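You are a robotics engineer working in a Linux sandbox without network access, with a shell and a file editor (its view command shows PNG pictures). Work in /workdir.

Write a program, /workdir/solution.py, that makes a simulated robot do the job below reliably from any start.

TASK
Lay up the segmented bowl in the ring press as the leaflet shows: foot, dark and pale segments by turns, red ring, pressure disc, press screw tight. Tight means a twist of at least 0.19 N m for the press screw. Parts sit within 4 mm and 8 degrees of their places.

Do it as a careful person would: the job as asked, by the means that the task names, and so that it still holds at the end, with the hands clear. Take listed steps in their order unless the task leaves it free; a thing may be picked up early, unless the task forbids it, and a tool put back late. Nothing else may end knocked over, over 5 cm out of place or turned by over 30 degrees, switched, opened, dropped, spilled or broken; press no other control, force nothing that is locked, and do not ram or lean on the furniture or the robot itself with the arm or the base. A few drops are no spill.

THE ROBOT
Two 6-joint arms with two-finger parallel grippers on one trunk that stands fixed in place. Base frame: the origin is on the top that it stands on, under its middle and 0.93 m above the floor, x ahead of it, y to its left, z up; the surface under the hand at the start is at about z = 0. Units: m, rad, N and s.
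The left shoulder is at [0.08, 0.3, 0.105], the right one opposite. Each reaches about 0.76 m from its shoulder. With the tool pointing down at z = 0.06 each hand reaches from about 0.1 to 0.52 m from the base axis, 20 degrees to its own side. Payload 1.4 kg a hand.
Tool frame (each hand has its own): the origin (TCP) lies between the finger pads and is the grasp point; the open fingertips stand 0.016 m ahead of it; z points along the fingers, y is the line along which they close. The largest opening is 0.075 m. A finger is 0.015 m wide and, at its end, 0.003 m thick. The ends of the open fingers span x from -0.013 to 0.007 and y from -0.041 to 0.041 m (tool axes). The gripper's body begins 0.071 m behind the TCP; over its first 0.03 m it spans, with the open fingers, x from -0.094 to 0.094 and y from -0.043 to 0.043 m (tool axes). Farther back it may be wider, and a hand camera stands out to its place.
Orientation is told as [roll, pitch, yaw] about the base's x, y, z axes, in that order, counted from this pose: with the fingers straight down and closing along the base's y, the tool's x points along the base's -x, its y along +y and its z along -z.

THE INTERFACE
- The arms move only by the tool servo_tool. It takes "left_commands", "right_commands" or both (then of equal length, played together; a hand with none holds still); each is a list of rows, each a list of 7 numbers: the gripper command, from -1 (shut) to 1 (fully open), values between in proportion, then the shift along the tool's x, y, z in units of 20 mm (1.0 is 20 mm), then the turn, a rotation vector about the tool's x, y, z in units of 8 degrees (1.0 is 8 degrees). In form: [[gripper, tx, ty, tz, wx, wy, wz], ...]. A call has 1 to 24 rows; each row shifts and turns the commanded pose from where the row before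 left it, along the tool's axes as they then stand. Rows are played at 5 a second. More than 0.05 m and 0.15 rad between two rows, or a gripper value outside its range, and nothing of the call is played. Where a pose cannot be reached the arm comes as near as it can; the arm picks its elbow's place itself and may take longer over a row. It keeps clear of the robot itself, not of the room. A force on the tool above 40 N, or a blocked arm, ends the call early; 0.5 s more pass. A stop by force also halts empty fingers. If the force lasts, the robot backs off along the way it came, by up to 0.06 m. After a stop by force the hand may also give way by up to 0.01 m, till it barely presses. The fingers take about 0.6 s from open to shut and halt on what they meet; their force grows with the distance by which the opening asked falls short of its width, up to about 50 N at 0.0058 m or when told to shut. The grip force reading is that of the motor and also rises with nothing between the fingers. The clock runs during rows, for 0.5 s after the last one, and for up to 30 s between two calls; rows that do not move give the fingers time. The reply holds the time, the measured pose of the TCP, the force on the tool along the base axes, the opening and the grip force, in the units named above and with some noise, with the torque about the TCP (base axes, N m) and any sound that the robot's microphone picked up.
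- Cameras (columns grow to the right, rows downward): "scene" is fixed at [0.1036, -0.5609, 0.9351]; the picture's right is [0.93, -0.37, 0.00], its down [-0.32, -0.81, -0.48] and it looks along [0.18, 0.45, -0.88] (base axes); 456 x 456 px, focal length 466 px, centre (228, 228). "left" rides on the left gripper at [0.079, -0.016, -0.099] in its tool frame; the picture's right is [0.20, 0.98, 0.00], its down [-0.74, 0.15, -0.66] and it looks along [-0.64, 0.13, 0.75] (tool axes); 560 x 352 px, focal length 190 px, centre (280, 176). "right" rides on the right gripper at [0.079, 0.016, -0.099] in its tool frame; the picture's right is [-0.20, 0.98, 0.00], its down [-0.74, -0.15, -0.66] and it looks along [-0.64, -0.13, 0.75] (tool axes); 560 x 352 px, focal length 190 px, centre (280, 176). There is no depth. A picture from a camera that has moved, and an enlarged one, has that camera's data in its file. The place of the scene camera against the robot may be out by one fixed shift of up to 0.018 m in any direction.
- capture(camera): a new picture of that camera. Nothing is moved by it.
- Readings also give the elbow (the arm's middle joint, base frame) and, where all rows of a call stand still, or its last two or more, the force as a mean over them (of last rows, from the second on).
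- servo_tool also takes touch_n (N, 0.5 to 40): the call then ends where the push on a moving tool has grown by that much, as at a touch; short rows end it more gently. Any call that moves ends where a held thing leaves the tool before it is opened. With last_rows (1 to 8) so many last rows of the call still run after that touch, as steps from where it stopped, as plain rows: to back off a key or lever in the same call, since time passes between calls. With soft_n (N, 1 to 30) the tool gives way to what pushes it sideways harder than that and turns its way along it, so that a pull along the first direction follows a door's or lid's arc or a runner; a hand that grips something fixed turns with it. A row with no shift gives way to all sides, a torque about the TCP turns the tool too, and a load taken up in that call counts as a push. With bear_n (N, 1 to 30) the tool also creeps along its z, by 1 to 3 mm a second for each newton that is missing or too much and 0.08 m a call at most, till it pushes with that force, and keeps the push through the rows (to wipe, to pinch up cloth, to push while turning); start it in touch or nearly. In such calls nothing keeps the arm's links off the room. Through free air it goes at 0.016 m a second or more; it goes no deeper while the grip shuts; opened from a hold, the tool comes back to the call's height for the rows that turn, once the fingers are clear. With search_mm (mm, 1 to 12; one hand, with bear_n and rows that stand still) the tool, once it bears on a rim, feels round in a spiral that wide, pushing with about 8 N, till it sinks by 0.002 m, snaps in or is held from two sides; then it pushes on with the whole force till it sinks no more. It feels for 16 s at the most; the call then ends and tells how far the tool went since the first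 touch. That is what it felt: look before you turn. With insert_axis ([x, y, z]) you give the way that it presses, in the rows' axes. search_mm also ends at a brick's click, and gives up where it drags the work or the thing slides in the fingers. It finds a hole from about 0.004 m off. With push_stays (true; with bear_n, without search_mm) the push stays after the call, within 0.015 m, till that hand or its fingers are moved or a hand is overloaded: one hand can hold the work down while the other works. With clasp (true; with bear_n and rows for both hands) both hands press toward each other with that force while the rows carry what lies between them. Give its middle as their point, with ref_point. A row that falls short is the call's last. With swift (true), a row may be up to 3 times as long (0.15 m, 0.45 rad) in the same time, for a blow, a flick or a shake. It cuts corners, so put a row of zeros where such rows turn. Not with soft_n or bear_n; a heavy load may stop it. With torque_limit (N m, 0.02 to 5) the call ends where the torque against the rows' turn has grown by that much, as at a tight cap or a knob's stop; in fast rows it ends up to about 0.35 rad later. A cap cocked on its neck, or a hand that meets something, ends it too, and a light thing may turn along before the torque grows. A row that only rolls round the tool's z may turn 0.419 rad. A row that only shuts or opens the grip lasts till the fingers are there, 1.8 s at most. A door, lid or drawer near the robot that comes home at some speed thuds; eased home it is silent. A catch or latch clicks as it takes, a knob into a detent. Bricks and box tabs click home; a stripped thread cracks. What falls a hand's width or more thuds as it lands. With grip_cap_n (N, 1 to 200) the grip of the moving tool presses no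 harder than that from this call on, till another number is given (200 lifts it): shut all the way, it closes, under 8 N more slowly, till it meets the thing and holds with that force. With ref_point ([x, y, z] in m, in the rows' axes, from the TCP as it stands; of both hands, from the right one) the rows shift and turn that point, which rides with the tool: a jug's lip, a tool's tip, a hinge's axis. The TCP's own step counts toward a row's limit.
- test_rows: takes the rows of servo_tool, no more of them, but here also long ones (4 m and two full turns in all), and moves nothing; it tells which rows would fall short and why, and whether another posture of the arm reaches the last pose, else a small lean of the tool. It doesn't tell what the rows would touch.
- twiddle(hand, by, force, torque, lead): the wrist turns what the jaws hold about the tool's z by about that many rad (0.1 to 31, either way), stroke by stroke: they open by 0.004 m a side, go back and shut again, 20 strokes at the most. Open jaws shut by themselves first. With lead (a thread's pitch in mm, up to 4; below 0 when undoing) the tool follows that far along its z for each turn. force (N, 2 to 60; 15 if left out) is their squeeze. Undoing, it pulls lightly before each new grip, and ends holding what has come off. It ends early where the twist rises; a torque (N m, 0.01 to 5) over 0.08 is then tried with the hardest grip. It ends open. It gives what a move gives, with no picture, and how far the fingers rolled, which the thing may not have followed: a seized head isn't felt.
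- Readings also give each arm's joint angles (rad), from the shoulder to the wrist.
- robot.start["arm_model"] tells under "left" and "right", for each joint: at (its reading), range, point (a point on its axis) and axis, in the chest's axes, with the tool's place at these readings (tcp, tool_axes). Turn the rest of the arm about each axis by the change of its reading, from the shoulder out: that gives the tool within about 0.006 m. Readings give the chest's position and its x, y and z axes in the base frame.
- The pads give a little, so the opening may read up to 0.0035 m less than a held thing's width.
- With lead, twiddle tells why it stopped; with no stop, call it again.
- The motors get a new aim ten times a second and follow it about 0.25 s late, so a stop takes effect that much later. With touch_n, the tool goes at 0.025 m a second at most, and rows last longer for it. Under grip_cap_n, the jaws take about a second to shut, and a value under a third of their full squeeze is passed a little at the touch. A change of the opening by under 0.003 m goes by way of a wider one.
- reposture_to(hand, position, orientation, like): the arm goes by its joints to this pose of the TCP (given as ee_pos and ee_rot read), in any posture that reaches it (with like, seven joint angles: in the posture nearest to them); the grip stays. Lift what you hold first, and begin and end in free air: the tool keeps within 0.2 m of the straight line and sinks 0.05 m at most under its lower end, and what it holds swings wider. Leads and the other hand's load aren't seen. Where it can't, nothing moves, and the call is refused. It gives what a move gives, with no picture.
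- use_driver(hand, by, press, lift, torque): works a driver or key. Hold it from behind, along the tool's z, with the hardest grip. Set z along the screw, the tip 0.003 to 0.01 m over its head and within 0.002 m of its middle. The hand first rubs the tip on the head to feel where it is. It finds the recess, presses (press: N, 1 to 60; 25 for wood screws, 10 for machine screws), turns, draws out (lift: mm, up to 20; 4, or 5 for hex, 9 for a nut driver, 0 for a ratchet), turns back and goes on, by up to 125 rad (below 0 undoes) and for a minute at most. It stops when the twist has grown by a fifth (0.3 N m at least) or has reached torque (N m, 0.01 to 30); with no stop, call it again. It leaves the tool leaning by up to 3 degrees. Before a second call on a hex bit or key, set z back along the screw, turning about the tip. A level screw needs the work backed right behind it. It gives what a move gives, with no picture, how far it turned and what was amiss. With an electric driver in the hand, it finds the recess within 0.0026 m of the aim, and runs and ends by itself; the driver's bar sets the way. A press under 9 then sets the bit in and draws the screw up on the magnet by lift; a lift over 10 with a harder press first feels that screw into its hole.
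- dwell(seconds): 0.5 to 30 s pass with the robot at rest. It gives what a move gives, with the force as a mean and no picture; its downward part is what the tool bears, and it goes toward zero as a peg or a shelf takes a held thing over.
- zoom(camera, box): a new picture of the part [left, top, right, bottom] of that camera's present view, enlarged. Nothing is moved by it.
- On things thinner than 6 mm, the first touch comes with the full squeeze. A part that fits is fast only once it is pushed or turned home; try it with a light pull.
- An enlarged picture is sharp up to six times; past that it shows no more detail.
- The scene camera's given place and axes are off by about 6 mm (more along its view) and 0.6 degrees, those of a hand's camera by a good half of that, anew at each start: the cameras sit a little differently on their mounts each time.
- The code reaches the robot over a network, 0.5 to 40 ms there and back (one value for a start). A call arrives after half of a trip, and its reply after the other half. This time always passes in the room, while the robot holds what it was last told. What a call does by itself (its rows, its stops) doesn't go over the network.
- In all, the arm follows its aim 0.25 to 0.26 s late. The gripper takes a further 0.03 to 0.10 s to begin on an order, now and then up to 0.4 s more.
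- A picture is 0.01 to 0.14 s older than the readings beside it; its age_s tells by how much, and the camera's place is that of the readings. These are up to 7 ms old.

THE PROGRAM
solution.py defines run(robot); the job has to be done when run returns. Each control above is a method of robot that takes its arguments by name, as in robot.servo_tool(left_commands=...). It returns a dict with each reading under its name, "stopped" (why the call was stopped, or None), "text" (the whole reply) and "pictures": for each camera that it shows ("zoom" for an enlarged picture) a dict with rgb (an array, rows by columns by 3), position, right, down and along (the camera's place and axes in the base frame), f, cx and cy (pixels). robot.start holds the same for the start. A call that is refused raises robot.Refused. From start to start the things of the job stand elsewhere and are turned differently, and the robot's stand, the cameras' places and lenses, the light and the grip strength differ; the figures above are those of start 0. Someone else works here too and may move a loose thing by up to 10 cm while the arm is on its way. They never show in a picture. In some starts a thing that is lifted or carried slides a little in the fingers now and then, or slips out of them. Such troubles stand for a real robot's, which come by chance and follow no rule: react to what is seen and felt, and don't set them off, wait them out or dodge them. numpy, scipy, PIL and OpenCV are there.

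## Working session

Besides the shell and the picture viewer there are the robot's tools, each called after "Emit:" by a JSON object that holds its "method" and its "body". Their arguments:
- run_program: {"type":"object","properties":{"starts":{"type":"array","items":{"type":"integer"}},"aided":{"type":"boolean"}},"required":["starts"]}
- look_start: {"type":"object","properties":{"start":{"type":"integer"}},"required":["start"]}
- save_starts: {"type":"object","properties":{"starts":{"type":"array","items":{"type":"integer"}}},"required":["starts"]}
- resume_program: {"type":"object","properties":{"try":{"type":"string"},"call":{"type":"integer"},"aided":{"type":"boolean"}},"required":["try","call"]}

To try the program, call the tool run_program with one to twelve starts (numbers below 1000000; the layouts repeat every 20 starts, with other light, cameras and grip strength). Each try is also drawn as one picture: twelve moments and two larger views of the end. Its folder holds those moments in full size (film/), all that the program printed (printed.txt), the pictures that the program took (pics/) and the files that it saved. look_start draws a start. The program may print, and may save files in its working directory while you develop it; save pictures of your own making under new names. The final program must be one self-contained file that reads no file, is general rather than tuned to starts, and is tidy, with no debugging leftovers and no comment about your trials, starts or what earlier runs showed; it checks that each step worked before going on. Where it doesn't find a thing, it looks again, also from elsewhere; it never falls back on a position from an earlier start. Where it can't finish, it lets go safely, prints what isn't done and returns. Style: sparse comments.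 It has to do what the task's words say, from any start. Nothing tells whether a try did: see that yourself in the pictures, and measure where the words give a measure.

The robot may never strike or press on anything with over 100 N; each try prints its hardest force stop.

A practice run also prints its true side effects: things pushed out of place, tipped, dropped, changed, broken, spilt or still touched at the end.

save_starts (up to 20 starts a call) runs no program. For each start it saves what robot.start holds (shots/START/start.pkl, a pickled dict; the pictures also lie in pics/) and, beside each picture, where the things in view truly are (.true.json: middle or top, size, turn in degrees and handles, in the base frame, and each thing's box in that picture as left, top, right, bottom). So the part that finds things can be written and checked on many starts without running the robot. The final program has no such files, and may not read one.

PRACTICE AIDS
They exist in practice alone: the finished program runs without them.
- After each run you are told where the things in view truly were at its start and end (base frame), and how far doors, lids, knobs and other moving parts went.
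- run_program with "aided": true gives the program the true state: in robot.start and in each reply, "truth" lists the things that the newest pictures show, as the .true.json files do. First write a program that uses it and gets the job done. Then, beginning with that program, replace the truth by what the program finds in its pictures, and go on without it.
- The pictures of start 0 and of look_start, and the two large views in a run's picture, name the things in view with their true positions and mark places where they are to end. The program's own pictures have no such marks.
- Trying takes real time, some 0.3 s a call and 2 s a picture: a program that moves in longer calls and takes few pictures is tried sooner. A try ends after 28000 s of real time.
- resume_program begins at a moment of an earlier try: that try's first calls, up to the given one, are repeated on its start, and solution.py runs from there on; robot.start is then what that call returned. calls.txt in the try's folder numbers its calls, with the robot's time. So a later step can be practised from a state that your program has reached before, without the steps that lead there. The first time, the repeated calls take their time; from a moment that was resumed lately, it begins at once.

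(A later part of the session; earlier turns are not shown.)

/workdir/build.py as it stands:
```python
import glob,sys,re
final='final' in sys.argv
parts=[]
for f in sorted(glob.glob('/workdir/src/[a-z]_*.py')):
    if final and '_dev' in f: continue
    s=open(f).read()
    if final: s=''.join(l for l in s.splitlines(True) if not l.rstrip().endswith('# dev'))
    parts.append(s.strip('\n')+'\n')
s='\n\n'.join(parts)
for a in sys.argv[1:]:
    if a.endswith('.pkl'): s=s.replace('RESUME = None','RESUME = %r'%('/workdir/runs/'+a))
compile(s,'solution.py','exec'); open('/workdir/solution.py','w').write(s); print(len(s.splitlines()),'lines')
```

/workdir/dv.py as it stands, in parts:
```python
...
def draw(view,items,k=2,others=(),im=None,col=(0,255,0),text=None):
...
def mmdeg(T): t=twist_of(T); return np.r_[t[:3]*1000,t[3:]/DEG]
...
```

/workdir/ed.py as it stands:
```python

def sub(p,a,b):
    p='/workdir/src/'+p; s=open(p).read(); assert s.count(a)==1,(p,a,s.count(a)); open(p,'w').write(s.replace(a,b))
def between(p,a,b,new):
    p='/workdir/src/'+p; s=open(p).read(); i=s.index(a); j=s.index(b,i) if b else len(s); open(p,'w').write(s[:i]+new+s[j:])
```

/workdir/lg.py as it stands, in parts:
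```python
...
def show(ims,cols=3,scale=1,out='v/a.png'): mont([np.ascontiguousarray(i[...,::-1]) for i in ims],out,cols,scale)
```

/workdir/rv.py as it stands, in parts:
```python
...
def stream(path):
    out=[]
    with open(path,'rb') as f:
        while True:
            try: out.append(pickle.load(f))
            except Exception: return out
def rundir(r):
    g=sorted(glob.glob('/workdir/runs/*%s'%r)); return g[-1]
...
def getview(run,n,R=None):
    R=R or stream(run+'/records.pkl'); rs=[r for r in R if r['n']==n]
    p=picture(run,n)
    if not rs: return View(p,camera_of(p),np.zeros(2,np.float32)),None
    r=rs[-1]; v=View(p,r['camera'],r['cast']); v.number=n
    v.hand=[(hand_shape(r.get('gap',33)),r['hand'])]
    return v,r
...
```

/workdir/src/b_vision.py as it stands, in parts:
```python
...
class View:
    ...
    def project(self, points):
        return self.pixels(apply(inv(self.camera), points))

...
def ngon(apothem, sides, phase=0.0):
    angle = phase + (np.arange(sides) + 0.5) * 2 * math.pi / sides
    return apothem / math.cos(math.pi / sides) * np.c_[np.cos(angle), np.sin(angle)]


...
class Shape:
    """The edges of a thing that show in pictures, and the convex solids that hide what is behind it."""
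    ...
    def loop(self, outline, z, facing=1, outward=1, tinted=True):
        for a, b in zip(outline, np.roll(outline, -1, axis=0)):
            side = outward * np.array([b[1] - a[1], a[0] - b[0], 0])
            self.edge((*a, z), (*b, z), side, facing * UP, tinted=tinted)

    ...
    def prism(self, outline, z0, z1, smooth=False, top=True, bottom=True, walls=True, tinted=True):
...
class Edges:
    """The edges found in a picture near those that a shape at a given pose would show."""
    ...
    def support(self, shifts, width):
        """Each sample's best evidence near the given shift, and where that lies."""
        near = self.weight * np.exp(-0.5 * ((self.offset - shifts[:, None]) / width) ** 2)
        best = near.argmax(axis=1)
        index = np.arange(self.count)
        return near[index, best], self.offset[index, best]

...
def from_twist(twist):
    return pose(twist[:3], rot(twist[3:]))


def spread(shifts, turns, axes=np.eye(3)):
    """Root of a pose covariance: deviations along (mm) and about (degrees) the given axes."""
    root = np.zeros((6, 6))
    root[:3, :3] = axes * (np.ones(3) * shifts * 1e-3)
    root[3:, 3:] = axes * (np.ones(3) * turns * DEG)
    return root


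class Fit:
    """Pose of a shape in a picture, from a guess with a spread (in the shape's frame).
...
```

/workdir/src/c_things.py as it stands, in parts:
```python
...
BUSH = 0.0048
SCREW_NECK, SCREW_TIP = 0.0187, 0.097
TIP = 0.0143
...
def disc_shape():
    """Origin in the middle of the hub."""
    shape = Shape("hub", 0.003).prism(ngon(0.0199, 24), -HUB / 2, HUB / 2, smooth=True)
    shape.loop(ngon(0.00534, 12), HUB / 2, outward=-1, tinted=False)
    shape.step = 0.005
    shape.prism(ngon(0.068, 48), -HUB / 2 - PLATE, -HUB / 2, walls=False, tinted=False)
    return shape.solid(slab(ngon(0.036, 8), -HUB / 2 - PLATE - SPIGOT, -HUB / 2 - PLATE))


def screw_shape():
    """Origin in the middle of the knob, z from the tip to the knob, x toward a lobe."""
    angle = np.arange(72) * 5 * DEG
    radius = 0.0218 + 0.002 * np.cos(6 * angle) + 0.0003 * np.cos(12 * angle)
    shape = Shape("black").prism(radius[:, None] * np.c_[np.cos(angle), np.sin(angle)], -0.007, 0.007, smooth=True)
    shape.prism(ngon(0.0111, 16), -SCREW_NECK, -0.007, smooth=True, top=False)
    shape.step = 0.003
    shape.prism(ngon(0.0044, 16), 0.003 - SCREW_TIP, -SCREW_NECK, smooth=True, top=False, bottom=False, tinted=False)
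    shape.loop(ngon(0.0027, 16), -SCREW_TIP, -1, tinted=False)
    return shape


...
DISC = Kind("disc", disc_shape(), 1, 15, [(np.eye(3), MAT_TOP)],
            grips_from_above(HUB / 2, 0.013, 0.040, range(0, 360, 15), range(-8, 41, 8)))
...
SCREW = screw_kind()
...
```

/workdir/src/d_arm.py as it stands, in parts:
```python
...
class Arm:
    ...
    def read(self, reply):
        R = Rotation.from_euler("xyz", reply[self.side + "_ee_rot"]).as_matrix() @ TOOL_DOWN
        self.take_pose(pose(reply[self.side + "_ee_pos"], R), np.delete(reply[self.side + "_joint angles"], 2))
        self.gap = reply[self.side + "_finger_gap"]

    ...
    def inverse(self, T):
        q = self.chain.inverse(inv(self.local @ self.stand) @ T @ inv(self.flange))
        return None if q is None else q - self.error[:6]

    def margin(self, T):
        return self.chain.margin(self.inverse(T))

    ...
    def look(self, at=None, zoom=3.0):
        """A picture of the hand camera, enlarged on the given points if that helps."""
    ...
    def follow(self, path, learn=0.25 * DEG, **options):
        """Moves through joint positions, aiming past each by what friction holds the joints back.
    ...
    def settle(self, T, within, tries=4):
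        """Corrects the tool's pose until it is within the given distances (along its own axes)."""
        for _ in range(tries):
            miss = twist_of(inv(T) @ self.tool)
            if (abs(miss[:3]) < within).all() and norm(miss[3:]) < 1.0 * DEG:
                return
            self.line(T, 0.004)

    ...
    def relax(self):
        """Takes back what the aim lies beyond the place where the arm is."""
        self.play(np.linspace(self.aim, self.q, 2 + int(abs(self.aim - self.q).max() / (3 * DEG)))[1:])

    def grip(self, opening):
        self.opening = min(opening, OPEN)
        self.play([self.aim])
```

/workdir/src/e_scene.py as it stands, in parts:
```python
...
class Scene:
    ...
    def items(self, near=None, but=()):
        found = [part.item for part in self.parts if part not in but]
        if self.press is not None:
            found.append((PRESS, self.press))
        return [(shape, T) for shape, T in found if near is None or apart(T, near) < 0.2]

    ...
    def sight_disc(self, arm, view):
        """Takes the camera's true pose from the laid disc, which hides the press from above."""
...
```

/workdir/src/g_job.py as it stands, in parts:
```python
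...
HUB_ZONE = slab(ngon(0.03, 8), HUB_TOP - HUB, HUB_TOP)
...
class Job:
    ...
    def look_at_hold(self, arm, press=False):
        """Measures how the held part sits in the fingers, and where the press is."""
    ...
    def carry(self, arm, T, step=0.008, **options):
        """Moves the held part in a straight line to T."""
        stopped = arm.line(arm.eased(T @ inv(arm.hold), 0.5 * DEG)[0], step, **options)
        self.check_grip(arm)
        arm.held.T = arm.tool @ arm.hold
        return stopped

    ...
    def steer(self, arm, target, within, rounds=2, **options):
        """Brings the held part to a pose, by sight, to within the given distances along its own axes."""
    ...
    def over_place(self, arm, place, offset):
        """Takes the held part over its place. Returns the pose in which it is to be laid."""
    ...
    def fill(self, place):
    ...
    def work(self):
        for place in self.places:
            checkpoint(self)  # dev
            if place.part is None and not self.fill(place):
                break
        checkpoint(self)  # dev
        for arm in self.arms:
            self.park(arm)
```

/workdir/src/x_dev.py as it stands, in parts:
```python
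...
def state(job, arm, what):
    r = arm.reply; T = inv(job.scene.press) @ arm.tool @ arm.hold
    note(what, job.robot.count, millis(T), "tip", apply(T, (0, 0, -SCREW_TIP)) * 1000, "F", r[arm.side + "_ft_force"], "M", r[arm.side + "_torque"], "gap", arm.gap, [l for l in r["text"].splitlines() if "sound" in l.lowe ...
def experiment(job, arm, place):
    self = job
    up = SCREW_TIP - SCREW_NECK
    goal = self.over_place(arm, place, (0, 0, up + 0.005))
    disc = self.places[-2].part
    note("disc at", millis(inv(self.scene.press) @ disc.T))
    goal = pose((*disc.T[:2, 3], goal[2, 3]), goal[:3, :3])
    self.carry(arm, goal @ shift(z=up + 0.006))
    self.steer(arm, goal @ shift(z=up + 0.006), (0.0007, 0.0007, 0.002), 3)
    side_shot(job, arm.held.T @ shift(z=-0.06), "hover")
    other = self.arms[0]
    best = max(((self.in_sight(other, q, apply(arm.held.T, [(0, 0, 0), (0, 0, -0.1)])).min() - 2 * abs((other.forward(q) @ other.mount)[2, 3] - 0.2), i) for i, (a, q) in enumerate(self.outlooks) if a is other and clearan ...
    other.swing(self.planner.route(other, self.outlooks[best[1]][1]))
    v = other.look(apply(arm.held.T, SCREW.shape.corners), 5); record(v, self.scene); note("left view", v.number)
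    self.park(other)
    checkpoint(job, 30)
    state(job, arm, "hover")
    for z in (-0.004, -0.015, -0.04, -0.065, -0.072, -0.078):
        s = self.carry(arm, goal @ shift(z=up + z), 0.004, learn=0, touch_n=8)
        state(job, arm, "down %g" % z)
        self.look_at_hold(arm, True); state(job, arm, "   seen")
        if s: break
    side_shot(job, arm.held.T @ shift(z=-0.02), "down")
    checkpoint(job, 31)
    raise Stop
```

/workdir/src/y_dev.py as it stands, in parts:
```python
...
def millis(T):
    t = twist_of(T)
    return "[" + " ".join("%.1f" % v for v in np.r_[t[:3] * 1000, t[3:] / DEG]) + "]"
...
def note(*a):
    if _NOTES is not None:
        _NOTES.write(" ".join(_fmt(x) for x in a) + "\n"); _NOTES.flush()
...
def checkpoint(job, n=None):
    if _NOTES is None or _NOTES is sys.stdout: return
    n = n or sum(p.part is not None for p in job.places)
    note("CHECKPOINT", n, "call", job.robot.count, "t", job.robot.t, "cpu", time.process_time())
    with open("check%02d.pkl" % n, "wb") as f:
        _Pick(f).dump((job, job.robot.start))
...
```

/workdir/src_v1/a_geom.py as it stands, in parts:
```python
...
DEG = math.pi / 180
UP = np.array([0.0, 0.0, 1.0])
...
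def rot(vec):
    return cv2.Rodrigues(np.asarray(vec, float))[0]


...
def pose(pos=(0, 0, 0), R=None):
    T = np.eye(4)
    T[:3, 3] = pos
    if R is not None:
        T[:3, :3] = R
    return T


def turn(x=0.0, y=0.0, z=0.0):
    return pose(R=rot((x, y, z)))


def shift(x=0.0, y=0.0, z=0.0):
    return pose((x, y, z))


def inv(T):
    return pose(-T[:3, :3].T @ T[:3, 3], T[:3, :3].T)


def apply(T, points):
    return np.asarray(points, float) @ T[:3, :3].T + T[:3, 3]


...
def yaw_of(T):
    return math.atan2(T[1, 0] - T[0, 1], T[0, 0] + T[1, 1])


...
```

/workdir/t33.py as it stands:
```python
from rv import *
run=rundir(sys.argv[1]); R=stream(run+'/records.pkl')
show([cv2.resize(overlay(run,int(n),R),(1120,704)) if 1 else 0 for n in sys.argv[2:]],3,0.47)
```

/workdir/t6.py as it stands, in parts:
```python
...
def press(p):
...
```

View /workdir/v/a.png

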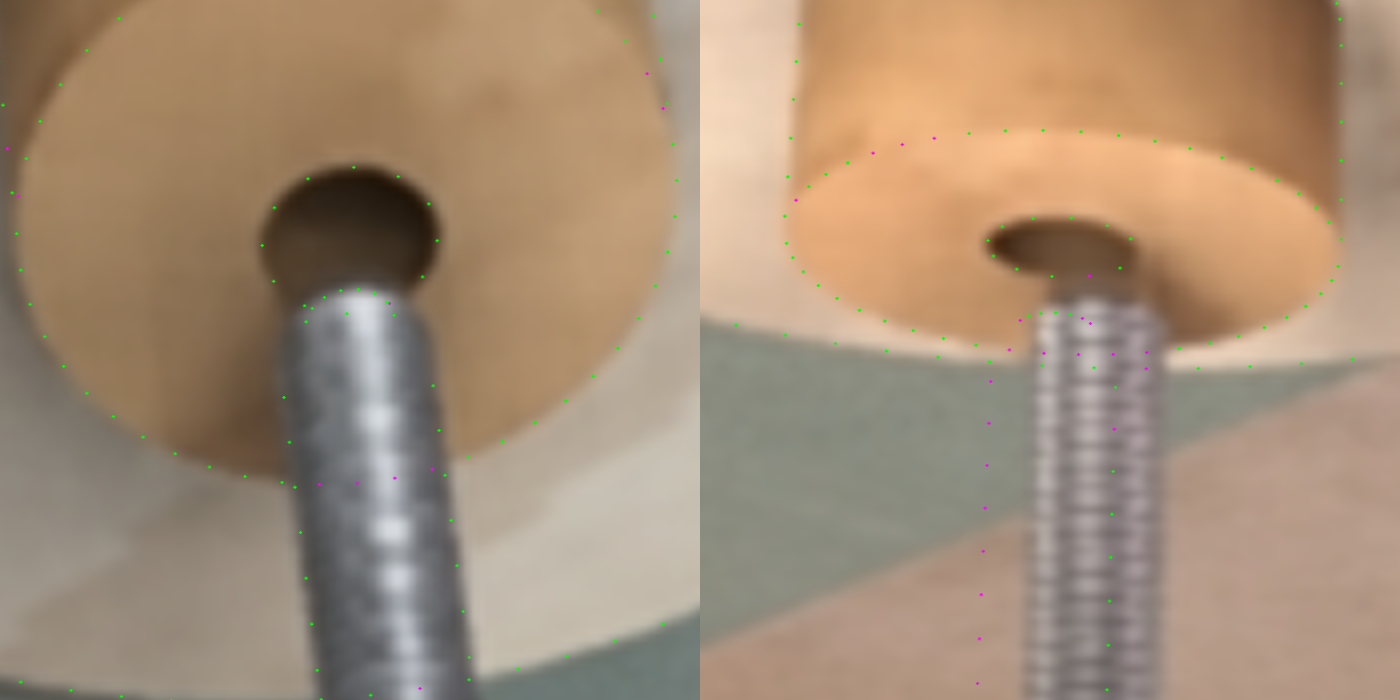

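```bash
cd /workdir; cat > t35.py <<'E'
from rv import *
def make(p):
    angle = np.arange(72) * 5 * DEG
    star = (p['r'] + p['a'] * np.cos(6 * angle)+p['b']*np.cos(12*angle))[:, None] * np.c_[np.cos(angle), np.sin(angle)]
    s = Shape("black",0.0031).prism(star, -p['k'], p['k'], smooth=True)
    s.prism(ngon(p['br'], 16), -p['bz'], -p['k'], smooth=True, top=False)
    s.prism(ngon(p['sr'], 32), -p['L']+0.003, -p['bz'], smooth=True, top=False, bottom=False,tinted=False)
    s.loop(ngon(p['tr'],16),-p['L'],-1,tinted=False)
    return s
run=rundir('017_start5'); R=stream(run+'/records.pkl')
V=[]
for n in(21,25):
    v,r=getview(run,n,R); v.hand=[] if n==25 else v.hand
    D=[T for a,T,_,_ in r['parts'] if a=='disc' and T[2,3]>0.09][0]; S=[T for a,T,_,_ in r['parts'] if a=='screw'][0]
    f=Fit(v,DISC.shape,D,spread(3,0.5),[(SCREW.shape,S)]); v.camera=D@inv(f.T)@v.camera; V.append(v)
p=dict(r=.0218,a=.002,b=0.0003,k=.007,br=.0111,bz=.0187,sr=.0044,L=.097,tr=.0027); p={k:v*1.03 for k,v in p.items()}
c=V[0].camera[:3,3]; T=pose(c+(S[:3,3]-c)*1.03,S[:3,:3]); keys=list(p); p0=dict(p)
for it in range(10):
    sh=make(p); tree=cKDTree(sh.samples[:,:3]+1e-5*sh.samples[:,6:9])
    Dd=np.array([(make({**p,k:p[k]+1e-7}).samples[:,:3]-sh.samples[:,:3])/1e-7 for k in keys])
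    H=np.diag([1/.005**2]*3+[1/.05**2]*3+[1/.002**2]*len(keys)); g=np.r_[np.zeros(6),[(p0[k]-p[k])/.002**2 for k in keys]]
    for i,v in enumerate(V):
        e=Edges(v,sh,T,[],5); idx=tree.query(e.points)[1]
        J=np.c_[e.slope,np.einsum('kni,ni->nk',Dd[:,idx],e.slope[:,:3])]
        w,t=e.support(np.zeros(e.count),max(1,3-it*.4))
        if i: w=w*(e.points[:,2]<-0.03)
        H+=J.T*w@J*2; g+=J.T*w@t*2
    d=np.linalg.solve(H,g); T=T@from_twist(d[:6]); p={k:p[k]+x for k,x in zip(keys,d[6:])}
print({k:round(v*1000,2) for k,v in p.items()}); print(np.sqrt(np.diag(np.linalg.inv(H)))*1000); print(mmdeg(inv(D)@T), mmdeg(inv(S)@T))
ims=[]
for v,z,k in((V[0],-.095,8),(V[1],-0.095,8),(V[0],-0.01,5)):
    im=draw(v,[(make(p),T)],k); c=(v.project(apply(T,[(0,0,z)]))[0]*k).astype(int)
    ims.append(np.pad(im,((500,500),(500,500),(0,0)))[c[1]+500-300:c[1]+500+300,c[0]+500-300:c[0]+500+300])
show(ims,3,0.85)
E
python t35.py
```

```text
{'r': np.float64(22.24), 'a': np.float64(1.63), 'b': np.float64(-0.44), 'k': np.float64(7.23), 'br': np.float64(11.52), 'bz': np.float64(19.39), 'sr': np.float64(4.76), 'L': np.float64(100.41), 'tr': np.float64(2.67)}
[ 0.3  0.1  0.1  1.7  4.6 21.8  0.3  0.3  0.3  0.1  0.1  0.2  0.   0.3  0.3]
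[  4.   -2.6 111.3   0.2   0.3 -15. ] [ 4.4 -0.7 -0.6 -0.1  0.1  0.7]
```

View /workdir/v/a.png

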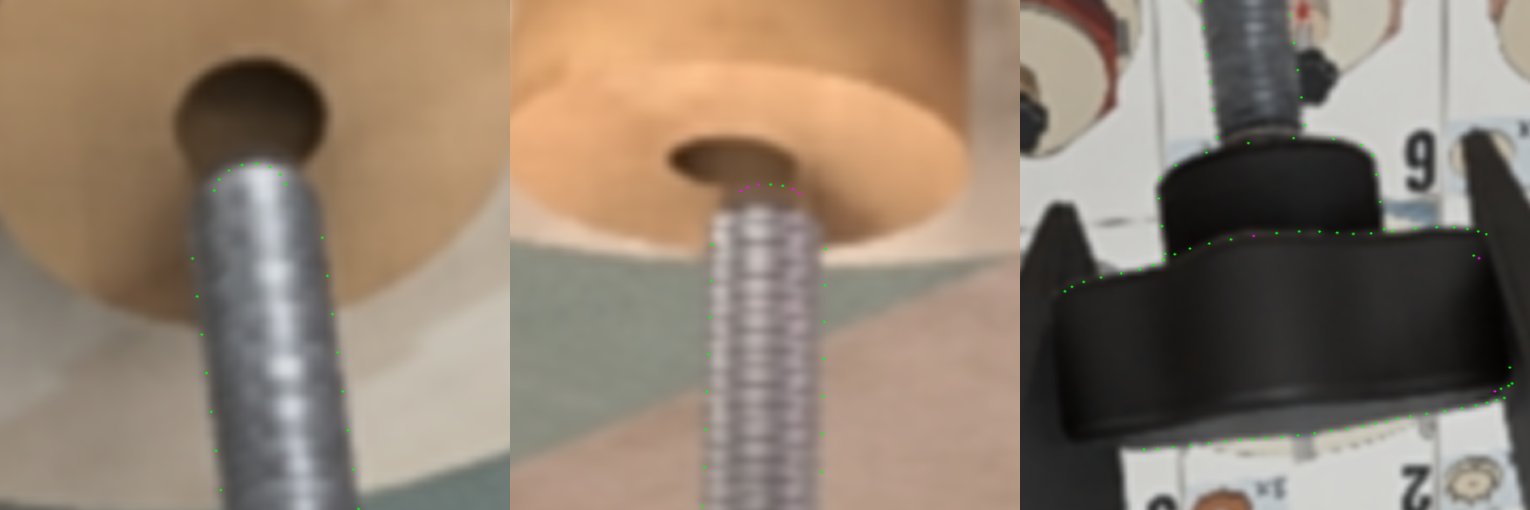

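```bash
cd /workdir; python - <<'E'
from ed import *
sub('c_things.py','0.0187, 0.097','0.0194, 0.1005')
sub('c_things.py','radius = 0.0218 + 0.002 * np.cos(6 * angle) + 0.0003 * np.cos(12 * angle)','radius = 0.0225 + 0.002 * np.cos(6 * angle)')
sub('c_things.py','-0.007, 0.007, smooth=True)\n    shape.prism(ngon(0.0111, 16), -SCREW_NECK, -0.007,','-0.0072, 0.0072, smooth=True)\n    shape.prism(ngon(0.0115, 16), -SCREW_NECK, -0.0072,')
sub('c_things.py','ngon(0.0044, 16), 0.003 - SCREW_TIP','ngon(0.0047, 16), 0.003 - SCREW_TIP')
sub('c_things.py','ngon(0.036, 8)','ngon(0.02, 8)')
sub('g_job.py','''            checkpoint(self)  # dev
            if place.part is None and not self.fill(place):''','''            if place.part is None: checkpoint(self)  # dev
            if place.part is None and not self.fill(place):''')
E
python - <<'E'
s=open('/workdir/src/x_dev.py').read()
s=s[:s.index('def experiment')]+'''def arc(job, arm, S, G, a0, a1, z0, z1, step=8, **o):
    n = max(1, math.ceil(abs(a1 - a0) / (step * DEG)))
    path = [arm.inverse(S @ shift(z=z0 + (z1 - z0) * s) @ turn(z=a0 + (a1 - a0) * s) @ G) for s in np.arange(1, n + 1) / n]
    note("   margin", min(arm.chain.margin(q) for q in path) / DEG)
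    return arm.follow(path, learn=0, **o)
def experiment(job, arm, place):
    self = job
    up = SCREW_TIP - SCREW_NECK
    goal = self.over_place(arm, place, (0, 0, up + 0.005))
    disc = self.places[-2].part
    note("disc at", millis(inv(self.scene.press) @ disc.T))
    goal = pose((*disc.T[:2, 3], goal[2, 3]), goal[:3, :3])
    self.carry(arm, goal @ shift(z=up + 0.004))
    self.steer(arm, goal @ shift(z=up + 0.004), (0.0007, 0.0007, 0.002), 2)
    state(job, arm, "hover")
    for z in (-0.006, -0.04, -0.068, -0.074, -0.082):
        s = self.carry(arm, goal @ shift(z=up + z), 0.004, learn=0.25 * DEG * (-0.07 < z < -0.01))
        state(job, arm, "down %g" % z)
        self.look_at_hold(arm, True); state(job, arm, "   seen")
        if s or (z > -0.07 and arm.held.T[2, 3] > goal[2, 3] + up + z + 0.004): raise Stop
    checkpoint(job, 31)
    part = arm.held
    G = SCREW.grips[1].G
    out = self.scene.press[:3, 3] - arm.chain.base
    S = pose((*self.scene.press[:2, 3], part.T[2, 3]), rot(UP * math.atan2(out[1], out[0])))
    a = yaw_of(inv(S) @ part.T)
    G0 = inv(arm.hold); a = yaw_of(inv(S) @ arm.tool @ inv(G))
    note("azimuth", a / DEG)
    for i in range(20):
        s = arc(job, arm, S, G, a, a - (60 if i == 0 else 120) * DEG, -0.003, -0.004, torque_limit=0.25)
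        state(job, arm, "stroke %d" % i)
        a = yaw_of(inv(S) @ arm.tool @ inv(G)); note("  reached", a / DEG)
        self.look_at_hold(arm, True); state(job, arm, "   seen")
        part.T = arm.tool @ arm.hold
        arm.relax()
        arm.grip(0.06)
        if s: break
        S[2, 3] = part.T[2, 3]
        arc(job, arm, S, G, a, a + 120 * DEG, 0, 0, 20); a += 120 * DEG
        view = arm.look(np.vstack([apply(part.T, SCREW.shape.corners), apply(self.scene.press, HUB_ZONE)]))
        arm.held = None
        self.scene.sight_disc(arm, view)
        fit = Fit(view, SCREW.shape, part.T, spread(1.5, (0.5, 0.5, 6)), [disc.item])
        note("  knob", view.number, fit.score, millis(inv(self.scene.press) @ fit.T), "tool", millis(inv(S @ turn(z=a) @ G) @ arm.tool))
        S[2, 3] = fit.T[2, 3]
        arm.settle(S @ turn(z=a) @ G, (0.002, 0.0012, 0.0015), 2)
        arm.grip(0)
        arm.held = part
        arm.hold = inv(arm.tool) @ fit.T @ turn(z=120 * DEG)
    checkpoint(job, 32)
    raise Stop
'''
open('/workdir/src/x_dev.py','w').write(s)
E
python build.py 016_start5/check18.pkl
```

```text
1977 lines
```

Emit:
{"method": "resume_program", "body": {"try": "016_start5", "call": 742}}

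```text
start 5: the program ran to its end; ended at 730 s after 165 calls; force stops 0; side effects: none; picture: runs/018_start5/film.png
truly, at the start (base frame, m): eight-sided bowl foot middle [0.462, -0.057, 0.018], turned 158.0 degrees; walnut bowl segment middle [0.236, -0.04, 0.025], turned 99.0 degrees; maple bowl segment middle [0.194, 0.053, 0.019], turned -150.0 degrees; walnut bowl segment middle [0.237, 0.194, 0.017], turned 141.0 degrees; maple bowl segment middle [0.355, -0.054, 0.025], turned 144.0 degrees; walnut bowl segment middle [0.335, 0.03, 0.025], turned -90.0 degrees; maple bowl segment middle [0.335, 0.115, 0.025], turned -90.0 degrees; walnut bowl segment middle [0.405, 0.036, 0.025], turned -90.0 degrees; maple bowl segment middle [0.384, 0.213, 0.013], turned -97.0 degrees; red bowl segment middle [0.279, -0.35, 0.025], turned 161.0 degrees; red bowl segment middle [0.173, -0.373, 0.013], turned 50.0 degrees; red bowl segment middle [0.179, -0.461, 0.017], turned -127.0 degrees; red bowl segment middle [0.178, -0.589, 0.013], turned 46.0 degrees; red bowl segment middle [0.358, -0.352, 0.025], turned 0.0 degrees; red bowl segment middle [0.358, -0.417, 0.025], turned 0.0 degrees; red bowl segment middle [0.358, -0.482, 0.025], turned 0.0 degrees
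truly, at the end (base frame, m): red bowl segment middle [0.335, -0.263, 0.079], turned 158.0 degrees; red bowl segment middle [0.382, -0.264, 0.079], turned -158.0 degrees; red bowl segment middle [0.415, -0.231, 0.079], turned -113.0 degrees; red bowl segment middle [0.305, -0.231, 0.079], turned 113.0 degrees; red bowl segment middle [0.338, -0.156, 0.079], turned 22.0 degrees; red bowl segment middle [0.382, -0.157, 0.079], turned -23.0 degrees; red bowl segment middle [0.306, -0.187, 0.079], turned 67.0 degrees; pressure disc middle [0.36, -0.21, 0.102], turned -54.0 degrees; press screw middle [0.36, -0.21, 0.093], turned 1.0 degrees; ring press middle [0.36, -0.21, 0.043], turned -90.0 degrees; bowl parts board middle [0.39, -0.21, 0.031], turned -90.0 degrees; spare bar lamp middle [0.177, 0.517, 0.011], turned -172.0 degrees; leaflet middle [0.699, -0.202, 0.133], turned -93.0 degrees
```

```bash
cd /workdir; grep -vE "^(hold|disc |route|   margin)" runs/018_start5/notes.txt | cut -c1-200; cat runs/018_start5/printed.txt
```

```text
CHECKPOINT 18 call 0 t 0 cpu 0.497
MOVE 0 0 press screw right [485.0 43.5 112.1 -0.1 -0.2 27.9] 1 2 False
near 5 0.569 0.863 [-2.5 -1.6 2.0 0.1 2.1 2.3]
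near 10 0.634 0.865 [0.9 1.5 -0.9 0.2 -2.0 -2.6]
grasp off [-1.5 0.7 0.5 0.2 -0.5 -0.0]
in hand [-2.8 -0.1 -0.0 0.7 0.3 -0.4]
steer [-1.9 0.4 -1.5 0.1 0.1 -0.1]
   tries 1 [0.2 0.7 -0.9 0.1 0.4 0.1]
steer [0.7 0.2 -0.6 0.1 0.3 -0.1]
   tries 0 [0.7 0.2 -0.6 0.1 0.3 -0.1]
hover 21 [1.0 1.0 180.9 0.1 0.3 14.9] tip (0.379 0.999 80.4) F (0 0.4 -2) M (0.01 -0.02 0) gap 0.0427 ()
down -0.006 22 [-0.1 0.4 171.3 -0.1 -0.0 14.9] tip (-0.072 0.246 70.8) F (0.8 -0.1 -1) M (0 0.02 -0.02) gap 0.0427 ()
   seen 23 [0.3 0.2 171.5 -0.0 -0.0 14.9] tip (0.362 0.132 71) F (0.8 -0.1 -1) M (0 0.02 -0.02) gap 0.0427 ()
down -0.04 24 [-0.1 0.4 137.1 -0.0 -0.0 14.9] tip (-0.0687 0.441 36.6) F (0.9 0.5 0.5) M (0.02 0 -0.04) gap 0.0427 ()
   seen 25 [0.5 0.2 136.8 -0.2 0.2 15.0] tip (0.174 -0.107 36.3) F (0.9 0.5 0.5) M (0.02 0 -0.04) gap 0.0427 ()
down -0.068 26 [-0.4 0.9 108.9 -0.1 0.0 15.1] tip (-0.383 0.684 8.44) F (1 -0.8 0.2) M (-0.05 0.02 0.03) gap 0.0427 ()
   seen 27 [0.2 0.5 109.0 -0.2 0.0 15.0] tip (0.155 0.106 8.55) F (1 -0.8 0.2) M (-0.05 0.02 0.03) gap 0.0427 ()
down -0.074 28 [-1.7 -1.1 105.6 -0.1 0.3 14.9] tip (-2.14 -1.34 5.13) F (-0.4 0.5 3.1) M (-0.24 0.34 -0.06) gap 0.0427 ()
   seen 29 [-0.5 0.6 105.4 -0.3 -0.9 15.2] tip (1.25 0.288 4.92) F (-0.4 0.5 3.1) M (-0.24 0.34 -0.06) gap 0.0427 ()
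down -0.082 30 [-0.9 0.5 104.8 -0.2 -0.9 15.3] tip (0.725 0.301 4.31) F (-5.4 1 8.6) M (-0.61 0.29 -0.1) gap 0.0427 ()
   seen 31 [-0.5 0.6 105.4 -0.3 -0.9 15.4] tip (1.16 0.351 4.93) F (-5.4 1 8.6) M (-0.61 0.29 -0.1) gap 0.0427 ()
CHECKPOINT 31 call 31 t 570 cpu 1.9
azimuth -2.42
stroke 0 32 [-0.0 1.6 106.2 -1.0 -1.5 -43.2] tip (1.73 -0.823 5.72) F (-2.1 -0.8 0.9) M (-0.47 0.04 0.04) gap 0.0427 ()
  reached -61.1
   seen 33 [-0.1 1.8 105.2 -0.5 -0.7 -43.5] tip (0.713 0.507 4.69) F (-2.1 -0.8 0.9) M (-0.47 0.04 0.04) gap 0.0427 ()
  knob 38 0.491 [0.3 -0.5 105.2 0.6 -0.2 -43.5] tool [-3.3 -4.9 0.3 0.9 -0.2 -0.5]
stroke 1 41 [1.2 0.0 104.7 -0.8 -1.2 -43.2] tip (2.56 -2.06 4.21) F (-1.6 0.4 -3.2) M (-0.46 -0.14 0.04) gap 0.0424 ()
  reached -60.5
   seen 42 [-0.0 1.7 104.7 -0.6 -0.7 -43.4] tip (0.756 0.296 4.18) F (-1.6 0.4 -3.2) M (-0.46 -0.14 0.04) gap 0.0424 ()
  knob 47 0.478 [0.3 -0.5 104.7 0.5 -0.2 -43.0] tool [-1.9 -3.3 -0.3 0.4 0.3 -0.4]
stroke 2 49 [2.2 -1.6 104.0 -0.8 -1.0 -42.3] tip (3.41 -3.55 3.54) F (-2.2 -0.7 -0.2) M (-0.51 -0.24 0.05) gap 0.0424 ()
  reached -59.8
   seen 50 [0.0 1.7 104.2 -0.6 -0.7 -42.6] tip (0.756 0.332 3.68) F (-2.2 -0.7 -0.2) M (-0.51 -0.24 0.05) gap 0.0424 ()
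  knob 55 0.479 [0.3 -0.5 104.2 0.6 -0.2 -41.8] tool [-1.9 -2.7 0.1 0.3 0.2 -0.3]
stroke 3 57 [1.6 -0.4 103.6 -0.8 -1.0 -41.3] tip (2.66 -2.29 3.12) F (-3.7 0.2 -0.9) M (-0.22 -0.51 0.07) gap 0.0421 ()
  reached -59.2
   seen 58 [-0.2 1.8 103.7 -0.6 -0.6 -41.9] tip (0.4 0.532 3.22) F (-3.7 0.2 -0.9) M (-0.22 -0.51 0.07) gap 0.0421 ()
  knob 63 0.473 [0.3 -0.5 103.7 0.6 -0.2 -42.0] tool [-2.6 -1.7 0.9 0.6 0.2 -0.2]
stroke 4 65 [0.8 -0.3 103.3 -1.0 -0.7 -42.1] tip (1.36 -2.26 2.81) F (-2.2 0.4 0) M (-0.24 -0.26 0.01) gap 0.0422 ()
  reached -59.1
   seen 66 [-0.2 1.8 103.2 -0.4 -0.7 -42.0] tip (0.575 0.669 2.71) F (-2.2 0.4 0) M (-0.24 -0.26 0.01) gap 0.0422 ()
  knob 71 0.457 [0.4 -0.5 103.2 0.6 -0.3 -42.3] tool [-1.5 -1.9 -0.2 0.5 0.3 0.1]
stroke 5 73 [0.6 -0.8 102.3 -0.9 -1.1 -41.1] tip (1.85 -2.91 1.81) F (0.4 0.1 2.9) M (-0.25 0.58 0.05) gap 0.0425 ()
  reached -57.9
   seen 74 [-0.3 1.9 102.8 -0.5 -0.6 -41.0] tip (0.366 0.789 2.26) F (0.4 0.1 2.9) M (-0.25 0.58 0.05) gap 0.0425 ()
  knob 79 0.485 [0.4 -0.7 102.7 0.6 -0.3 -41.1] tool [-0.7 -2.9 0.3 0.5 0.3 -0.0]
stroke 6 81 [1.6 -0.9 102.1 -1.1 -1.3 -40.3] tip (3.03 -3.49 1.64) F (-1.7 -0.8 -0.1) M (-0.36 -0.15 0.04) gap 0.0423 ()
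  reached -57.2
   seen 82 [-0.2 1.7 102.2 -0.5 -0.7 -40.0] tip (0.661 0.516 1.69) F (-1.7 -0.8 -0.1) M (-0.36 -0.15 0.04) gap 0.0423 ()
  knob 87 0.457 [0.4 -0.5 102.2 0.5 -0.3 -39.6] tool [-2.1 -2.3 -0.4 0.4 0.3 -0.1]
stroke 7 89 [0.7 -0.2 101.5 -0.8 -0.8 -39.2] tip (1.49 -2 1) F (-2.1 0.4 2.1) M (-0.21 -0.09 0.01) gap 0.042 ()
  reached -57.1
   seen 90 [-0.1 1.7 101.7 -0.5 -0.6 -39.7] tip (0.588 0.594 1.19) F (-2.1 0.4 2.1) M (-0.21 -0.09 0.01) gap 0.042 ()
  knob 95 0.454 [0.4 -0.6 101.7 0.5 -0.2 -39.4] tool [-1.0 -2.3 0.8 0.2 0.6 -0.3]
stroke 8 97 [1.0 -0.0 101.1 -0.9 -1.1 -38.6] tip (2.29 -2.2 0.637) F (-1.8 -1 -0.7) M (-0.35 -0.2 0.04) gap 0.0425 ()
  reached -56.4
   seen 98 [-0.5 2.0 101.3 -0.4 -0.6 -38.6] tip (0.223 0.957 0.791) F (-1.8 -1 -0.7) M (-0.35 -0.2 0.04) gap 0.0425 ()
  knob 103 0.462 [0.3 -0.7 101.2 0.6 -0.3 -38.3] tool [-1.1 -2.6 0.4 0.5 0.2 -0.5]
stroke 9 105 [1.1 -1.1 100.9 -1.1 -1.1 -37.6] tip (2.29 -3.56 0.437) F (-0.2 1.4 2.7) M (-0.41 0.12 -0.03) gap 0.0422 ()
  reached -55.6
   seen 106 [-0.4 1.8 100.7 -0.4 -0.7 -38.0] tip (0.528 0.642 0.233) F (-0.2 1.4 2.7) M (-0.41 0.12 -0.03) gap 0.0422 ()
  knob 111 0.415 [0.4 -0.6 100.7 0.6 -0.2 -37.6] tool [-0.9 -2.1 0.3 0.3 0.4 -0.2]
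stroke 10 113 [0.1 0.1 100.3 -0.8 -0.9 -37.0] tip (1.08 -1.72 -0.169) F (-1.1 0.1 -2.9) M (-0.31 -0.2 0) gap 0.0422 ()
  reached -55
   seen 114 [-0.2 1.6 100.2 -0.6 -0.7 -37.1] tip (0.71 0.291 -0.327) F (-1.1 0.1 -2.9) M (-0.31 -0.2 0) gap 0.0422 ()
  knob 119 0.456 [0.4 -0.6 100.2 0.5 -0.3 -36.8] tool [-1.6 -3.2 0.8 0.3 0.5 -0.4]
stroke 11 121 [0.9 0.2 99.8 -1.1 -1.3 -35.6] tip (2.48 -2.34 -0.633) F (-0.3 -0.2 1.2) M (-0.24 0.26 0.05) gap 0.0423 ()
  reached -54.1
   seen 122 [-0.3 1.6 99.6 -0.5 -0.7 -36.3] tip (0.567 0.379 -0.858) F (-0.3 -0.2 1.2) M (-0.24 0.26 0.05) gap 0.0423 ()
  knob 127 0.423 [0.0 -1.1 99.7 0.5 -0.2 -32.7] tool [-1.2 -1.9 1.5 0.4 0.7 -0.1]
stroke 12 129 [0.4 0.4 99.2 -1.0 -1.2 -32.3] tip (1.8 -1.78 -1.27) F (-1.3 -0.5 -1) M (-0.39 -0.07 0.04) gap 0.0421 ()
  reached -53.4
   seen 130 [-0.4 1.4 99.1 -0.2 -0.6 -33.6] tip (0.55 0.676 -1.35) F (-1.3 -0.5 -1) M (-0.39 -0.07 0.04) gap 0.0421 ()
  knob 135 0.492 [-0.2 -1.6 99.4 0.1 -0.1 -31.1] tool [-1.3 -2.0 1.1 -0.1 0.3 -0.0]
stroke 13 137 [0.8 0.6 98.7 -0.7 -0.7 -30.1] tip (1.69 -0.854 -1.83) F (1.5 0.7 0.9) M (-0.48 0.29 0.02) gap 0.0424 ()
  reached -52.3
   seen 138 [-0.2 1.4 98.5 -0.4 -0.9 -31.8] tip (1.1 0.265 -1.94) F (1.5 0.7 0.9) M (-0.48 0.29 0.02) gap 0.0424 ()
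  knob 143 0.503 [-0.1 -1.6 98.9 0.1 -0.1 -30.2] tool [-1.8 -2.1 1.1 0.5 0.2 -0.2]
stroke 14 145 [-0.1 1.5 98.7 -0.7 -0.6 -29.4] tip (0.553 0.0271 -1.79) F (-0.6 0.6 1.9) M (-0.11 -0.07 0.03) gap 0.0422 ()
  reached -51.6
   seen 146 [-0.8 1.7 98.3 0.2 -0.6 -31.3] tip (0.326 1.65 -2.2) F (-0.6 0.6 1.9) M (-0.11 -0.07 0.03) gap 0.0422 ()
  knob 151 0.426 [-0.1 -1.5 98.4 -0.0 -0.3 -29.7] tool [-2.2 -1.5 -0.3 0.5 0.4 -0.2]
stroke 15 153 [0.1 0.7 98.1 -0.7 -0.0 -29.2] tip (-0.164 -0.405 -2.36) F (-1.6 -0.3 -1.3) M (-0.23 -0.24 0.04) gap 0.0424 ()
  reached -51
   seen 154 [-0.6 1.5 97.8 0.2 -0.7 -30.1] tip (0.562 1.48 -2.74) F (-1.6 -0.3 -1.3) M (-0.23 -0.24 0.04) gap 0.0424 ()
  knob 159 0.462 [0.5 -0.5 97.6 0.6 -0.1 -33.2] tool [-2.7 -2.7 -1.1 0.2 0.2 -0.3]
stopped right stopped in row 15 (right hand): the torque grew by the amount asked; the commanded pose is now the measured one
stroke 16 162 [0.3 -0.4 97.7 -1.0 -1.3 -29.9] tip (1.99 -2.57 -2.81) F (0.9 0.8 0.9) M (0.04 0.2 -0.14) gap 0.0423 ()
  reached -47.6
   seen 163 [-0.3 1.3 97.3 -0.4 -0.8 -30.4] tip (0.846 0.388 -3.23) F (0.9 0.8 0.9) M (0.04 0.2 -0.14) gap 0.0423 ()
CHECKPOINT 32 call 165 t 730 cpu 3.51
```

```bash
cd /workdir; python t33.py 018_start5 31 114 127 163; python - <<'E'
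from rv import *
R=stream('/workdir/runs/018_start5/replies.pkl')
for c,name,k,r in R:
    if c in(153,162): print(c,name,{a:b for a,b in k.items() if 'comm' not in a},r['text'][:700],'\n')
E
tail -3 runs/018_start5/calls.txt
```

```text
153 servo_tool {'torque_limit': 0.25, 'swift': True} t: 715.6
left_ee_pos: [0.2529, 0.3693, 0.1933]
left_ee_rot: [0.003, -0.192, 0.346]
left_ft_force: [0.2, -0.5, -0.9]
left_torque: [-0.01, -0.04, -0.01]
left_finger_gap: 0.0429
left_grasp_force: 0.0
left_joint angles: [-0.342, -0.223, 0.0, 1.731, 1.442, 1.574, 0.003]
left_elbow: [0.0244, 0.2859, 0.364]
right_ee_pos: [0.359, -0.205, 0.1434]
right_ee_rot: [0.086, -0.745, -0.637]
right_ft_force: [-1.6, -0.3, -1.3]
right_torque: [-0.23, -0.24, 0.04]
right_finger_gap: 0.0424
right_grasp_force: 56.5
right_joint angles: [0.525, -0.162, 0.0, 1.988, 0.873, 2.197, 0.984]
right_elbow: [0.0411, -0.3119, 0.3675]
right joints allow a turn about the tool's z of: [1.047, -3.316]
chest position: [0.0001, 0.000 

162 servo_tool {'torque_limit': 0.25, 'swift': True} t: 728.8
left_ee_pos: [0.2529, 0.3693, 0.1932]
left_ee_rot: [0.003, -0.192, 0.346]
left_ft_force: [0.3, -0.1, -0.5]
left_torque: [0.01, 0.01, 0.02]
left_finger_gap: 0.0429
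left_grasp_force: 0.0
left_joint angles: [-0.342, -0.223, 0.0, 1.731, 1.442, 1.574, 0.003]
left_elbow: [0.0244, 0.2859, 0.364]
right_ee_pos: [0.3587, -0.2052, 0.1449]
right_ee_rot: [0.079, -0.754, -0.574]
right_ft_force: [0.9, 0.8, 0.9]
right_torque: [0.04, 0.2, -0.14]
right_finger_gap: 0.0423
right_grasp_force: 56.5
right_joint angles: [0.522, -0.187, 0.0, 2.011, 0.836, 2.178, 0.911]
right_elbow: [0.0345, -0.3128, 0.3669]
right joints allow a turn about the tool's z of: [1.047, -3.142]
chest position: [0.0001, 0.0001, 0.1 

905 728.8 s zoom
906 729.6 s servo_tool
907 730.5 s servo_toolTraceback (most recent call last):
  File "/workdir/t33.py", line 3, in <module>
    show([cv2.resize(overlay(run,int(n),R),(1120,704)) if 1 else 0 for n in sys.argv[2:]],3,0.47)
                     ~~~~~~~^^^^^^^^^^^^^^
  File "/workdir/rv.py", line 30, in overlay
    v,r=getview(run,n,R); im=draw(v,[],k,text=str(n))
        ~~~~~~~^^^^^^^^^
  File "/workdir/rv.py", line 24, in getview
    p=picture(run,n)
  File "/workdir/rv.py", line 19, in picture
    f=_P[run][n]; j=json.load(open(f[:-3]+'json'))
      ~~~~~~~^^^
KeyError: 31
```

View /workdir/v/a.png

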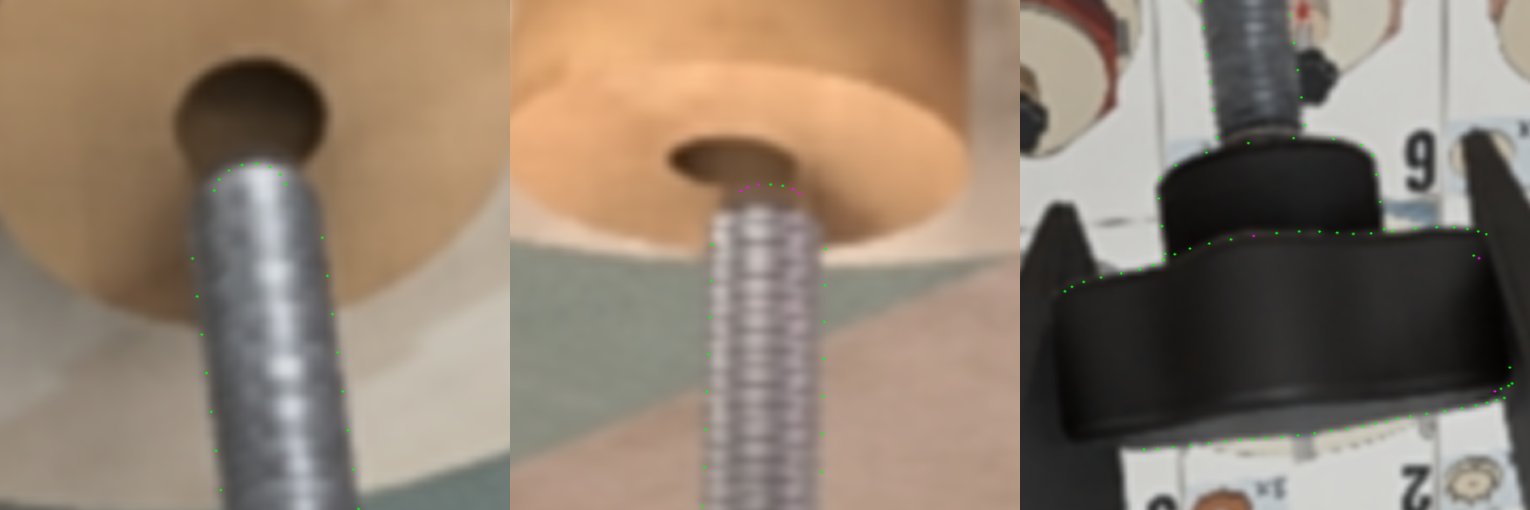

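```bash
cd /workdir; ls runs/018_start5/pics/*.png | xargs -n1 basename | tr '\n' ' '; python - <<'E'
from rv import *
R=stream('/workdir/runs/018_start5/replies.pkl')
print([(c+1,name[0]) for c,name,_,_ in R if name in('capture','zoom')])
E
cat runs/018_start5/pics/792_right.json | head -c 600
```

```text
791_zoom.png 793_right.png 795_zoom.png 800_zoom.png 806_zoom.png 808_zoom.png 810_zoom.png 812_zoom.png 814_zoom.png 816_zoom.png 818_zoom.png 820_zoom.png 822_zoom.png 825_zoom.png 829_zoom.png 834_zoom.png 838_zoom.png 842_zoom.png 846_zoom.png 850_zoom.png 855_zoom.png 859_zoom.png 863_zoom.png 867_zoom.png 871_zoom.png 875_zoom.png 879_zoom.png 884_zoom.png 888_zoom.png 892_zoom.png 896_zoom.png 900_zoom.png 904_zoom.png 908_zoom.png 913_zoom.png 917_zoom.png 921_zoom.png 925_zoom.png 929_zoom.png 933_zoom.png 937_zoom.png 942_zoom.png 946_zoom.png 950_zoom.png 954_zoom.png 959_zoom.png [(3, 'c'), (5, 'z'), (10, 'z'), (16, 'z'), (18, 'z'), (20, 'z'), (22, 'z'), (24, 'z'), (26, 'z'), (28, 'z'), (30, 'z'), (32, 'z'), (34, 'z'), (38, 'z'), (43, 'z'), (47, 'z'), (51, 'z'), (55, 'z'), (59, 'z'), (63, 'z'), (67, 'z'), (71, 'z'), (75, 'z'), (79, 'z'), (83, 'z'), (87, 'z'), (91, 'z'), (95, 'z'), (99, 'z'), (103, 'z'), (107, 'z'), (111, 'z'), (115, 'z'), (119, 'z'), (123, 'z'), (127, 'z'), (131, 'z'), (135, 'z'), (139, 'z'), (143, 'z'), (147, 'z'), (151, 'z'), (155, 'z'), (159, 'z'), (164, 'z')]cat: runs/018_start5/pics/792_right.json: No such file or directory
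```

```bash
cd /workdir; python t33.py 018_start5 32 115 127 164 55 159 && echo ok
```

```text
ok
```

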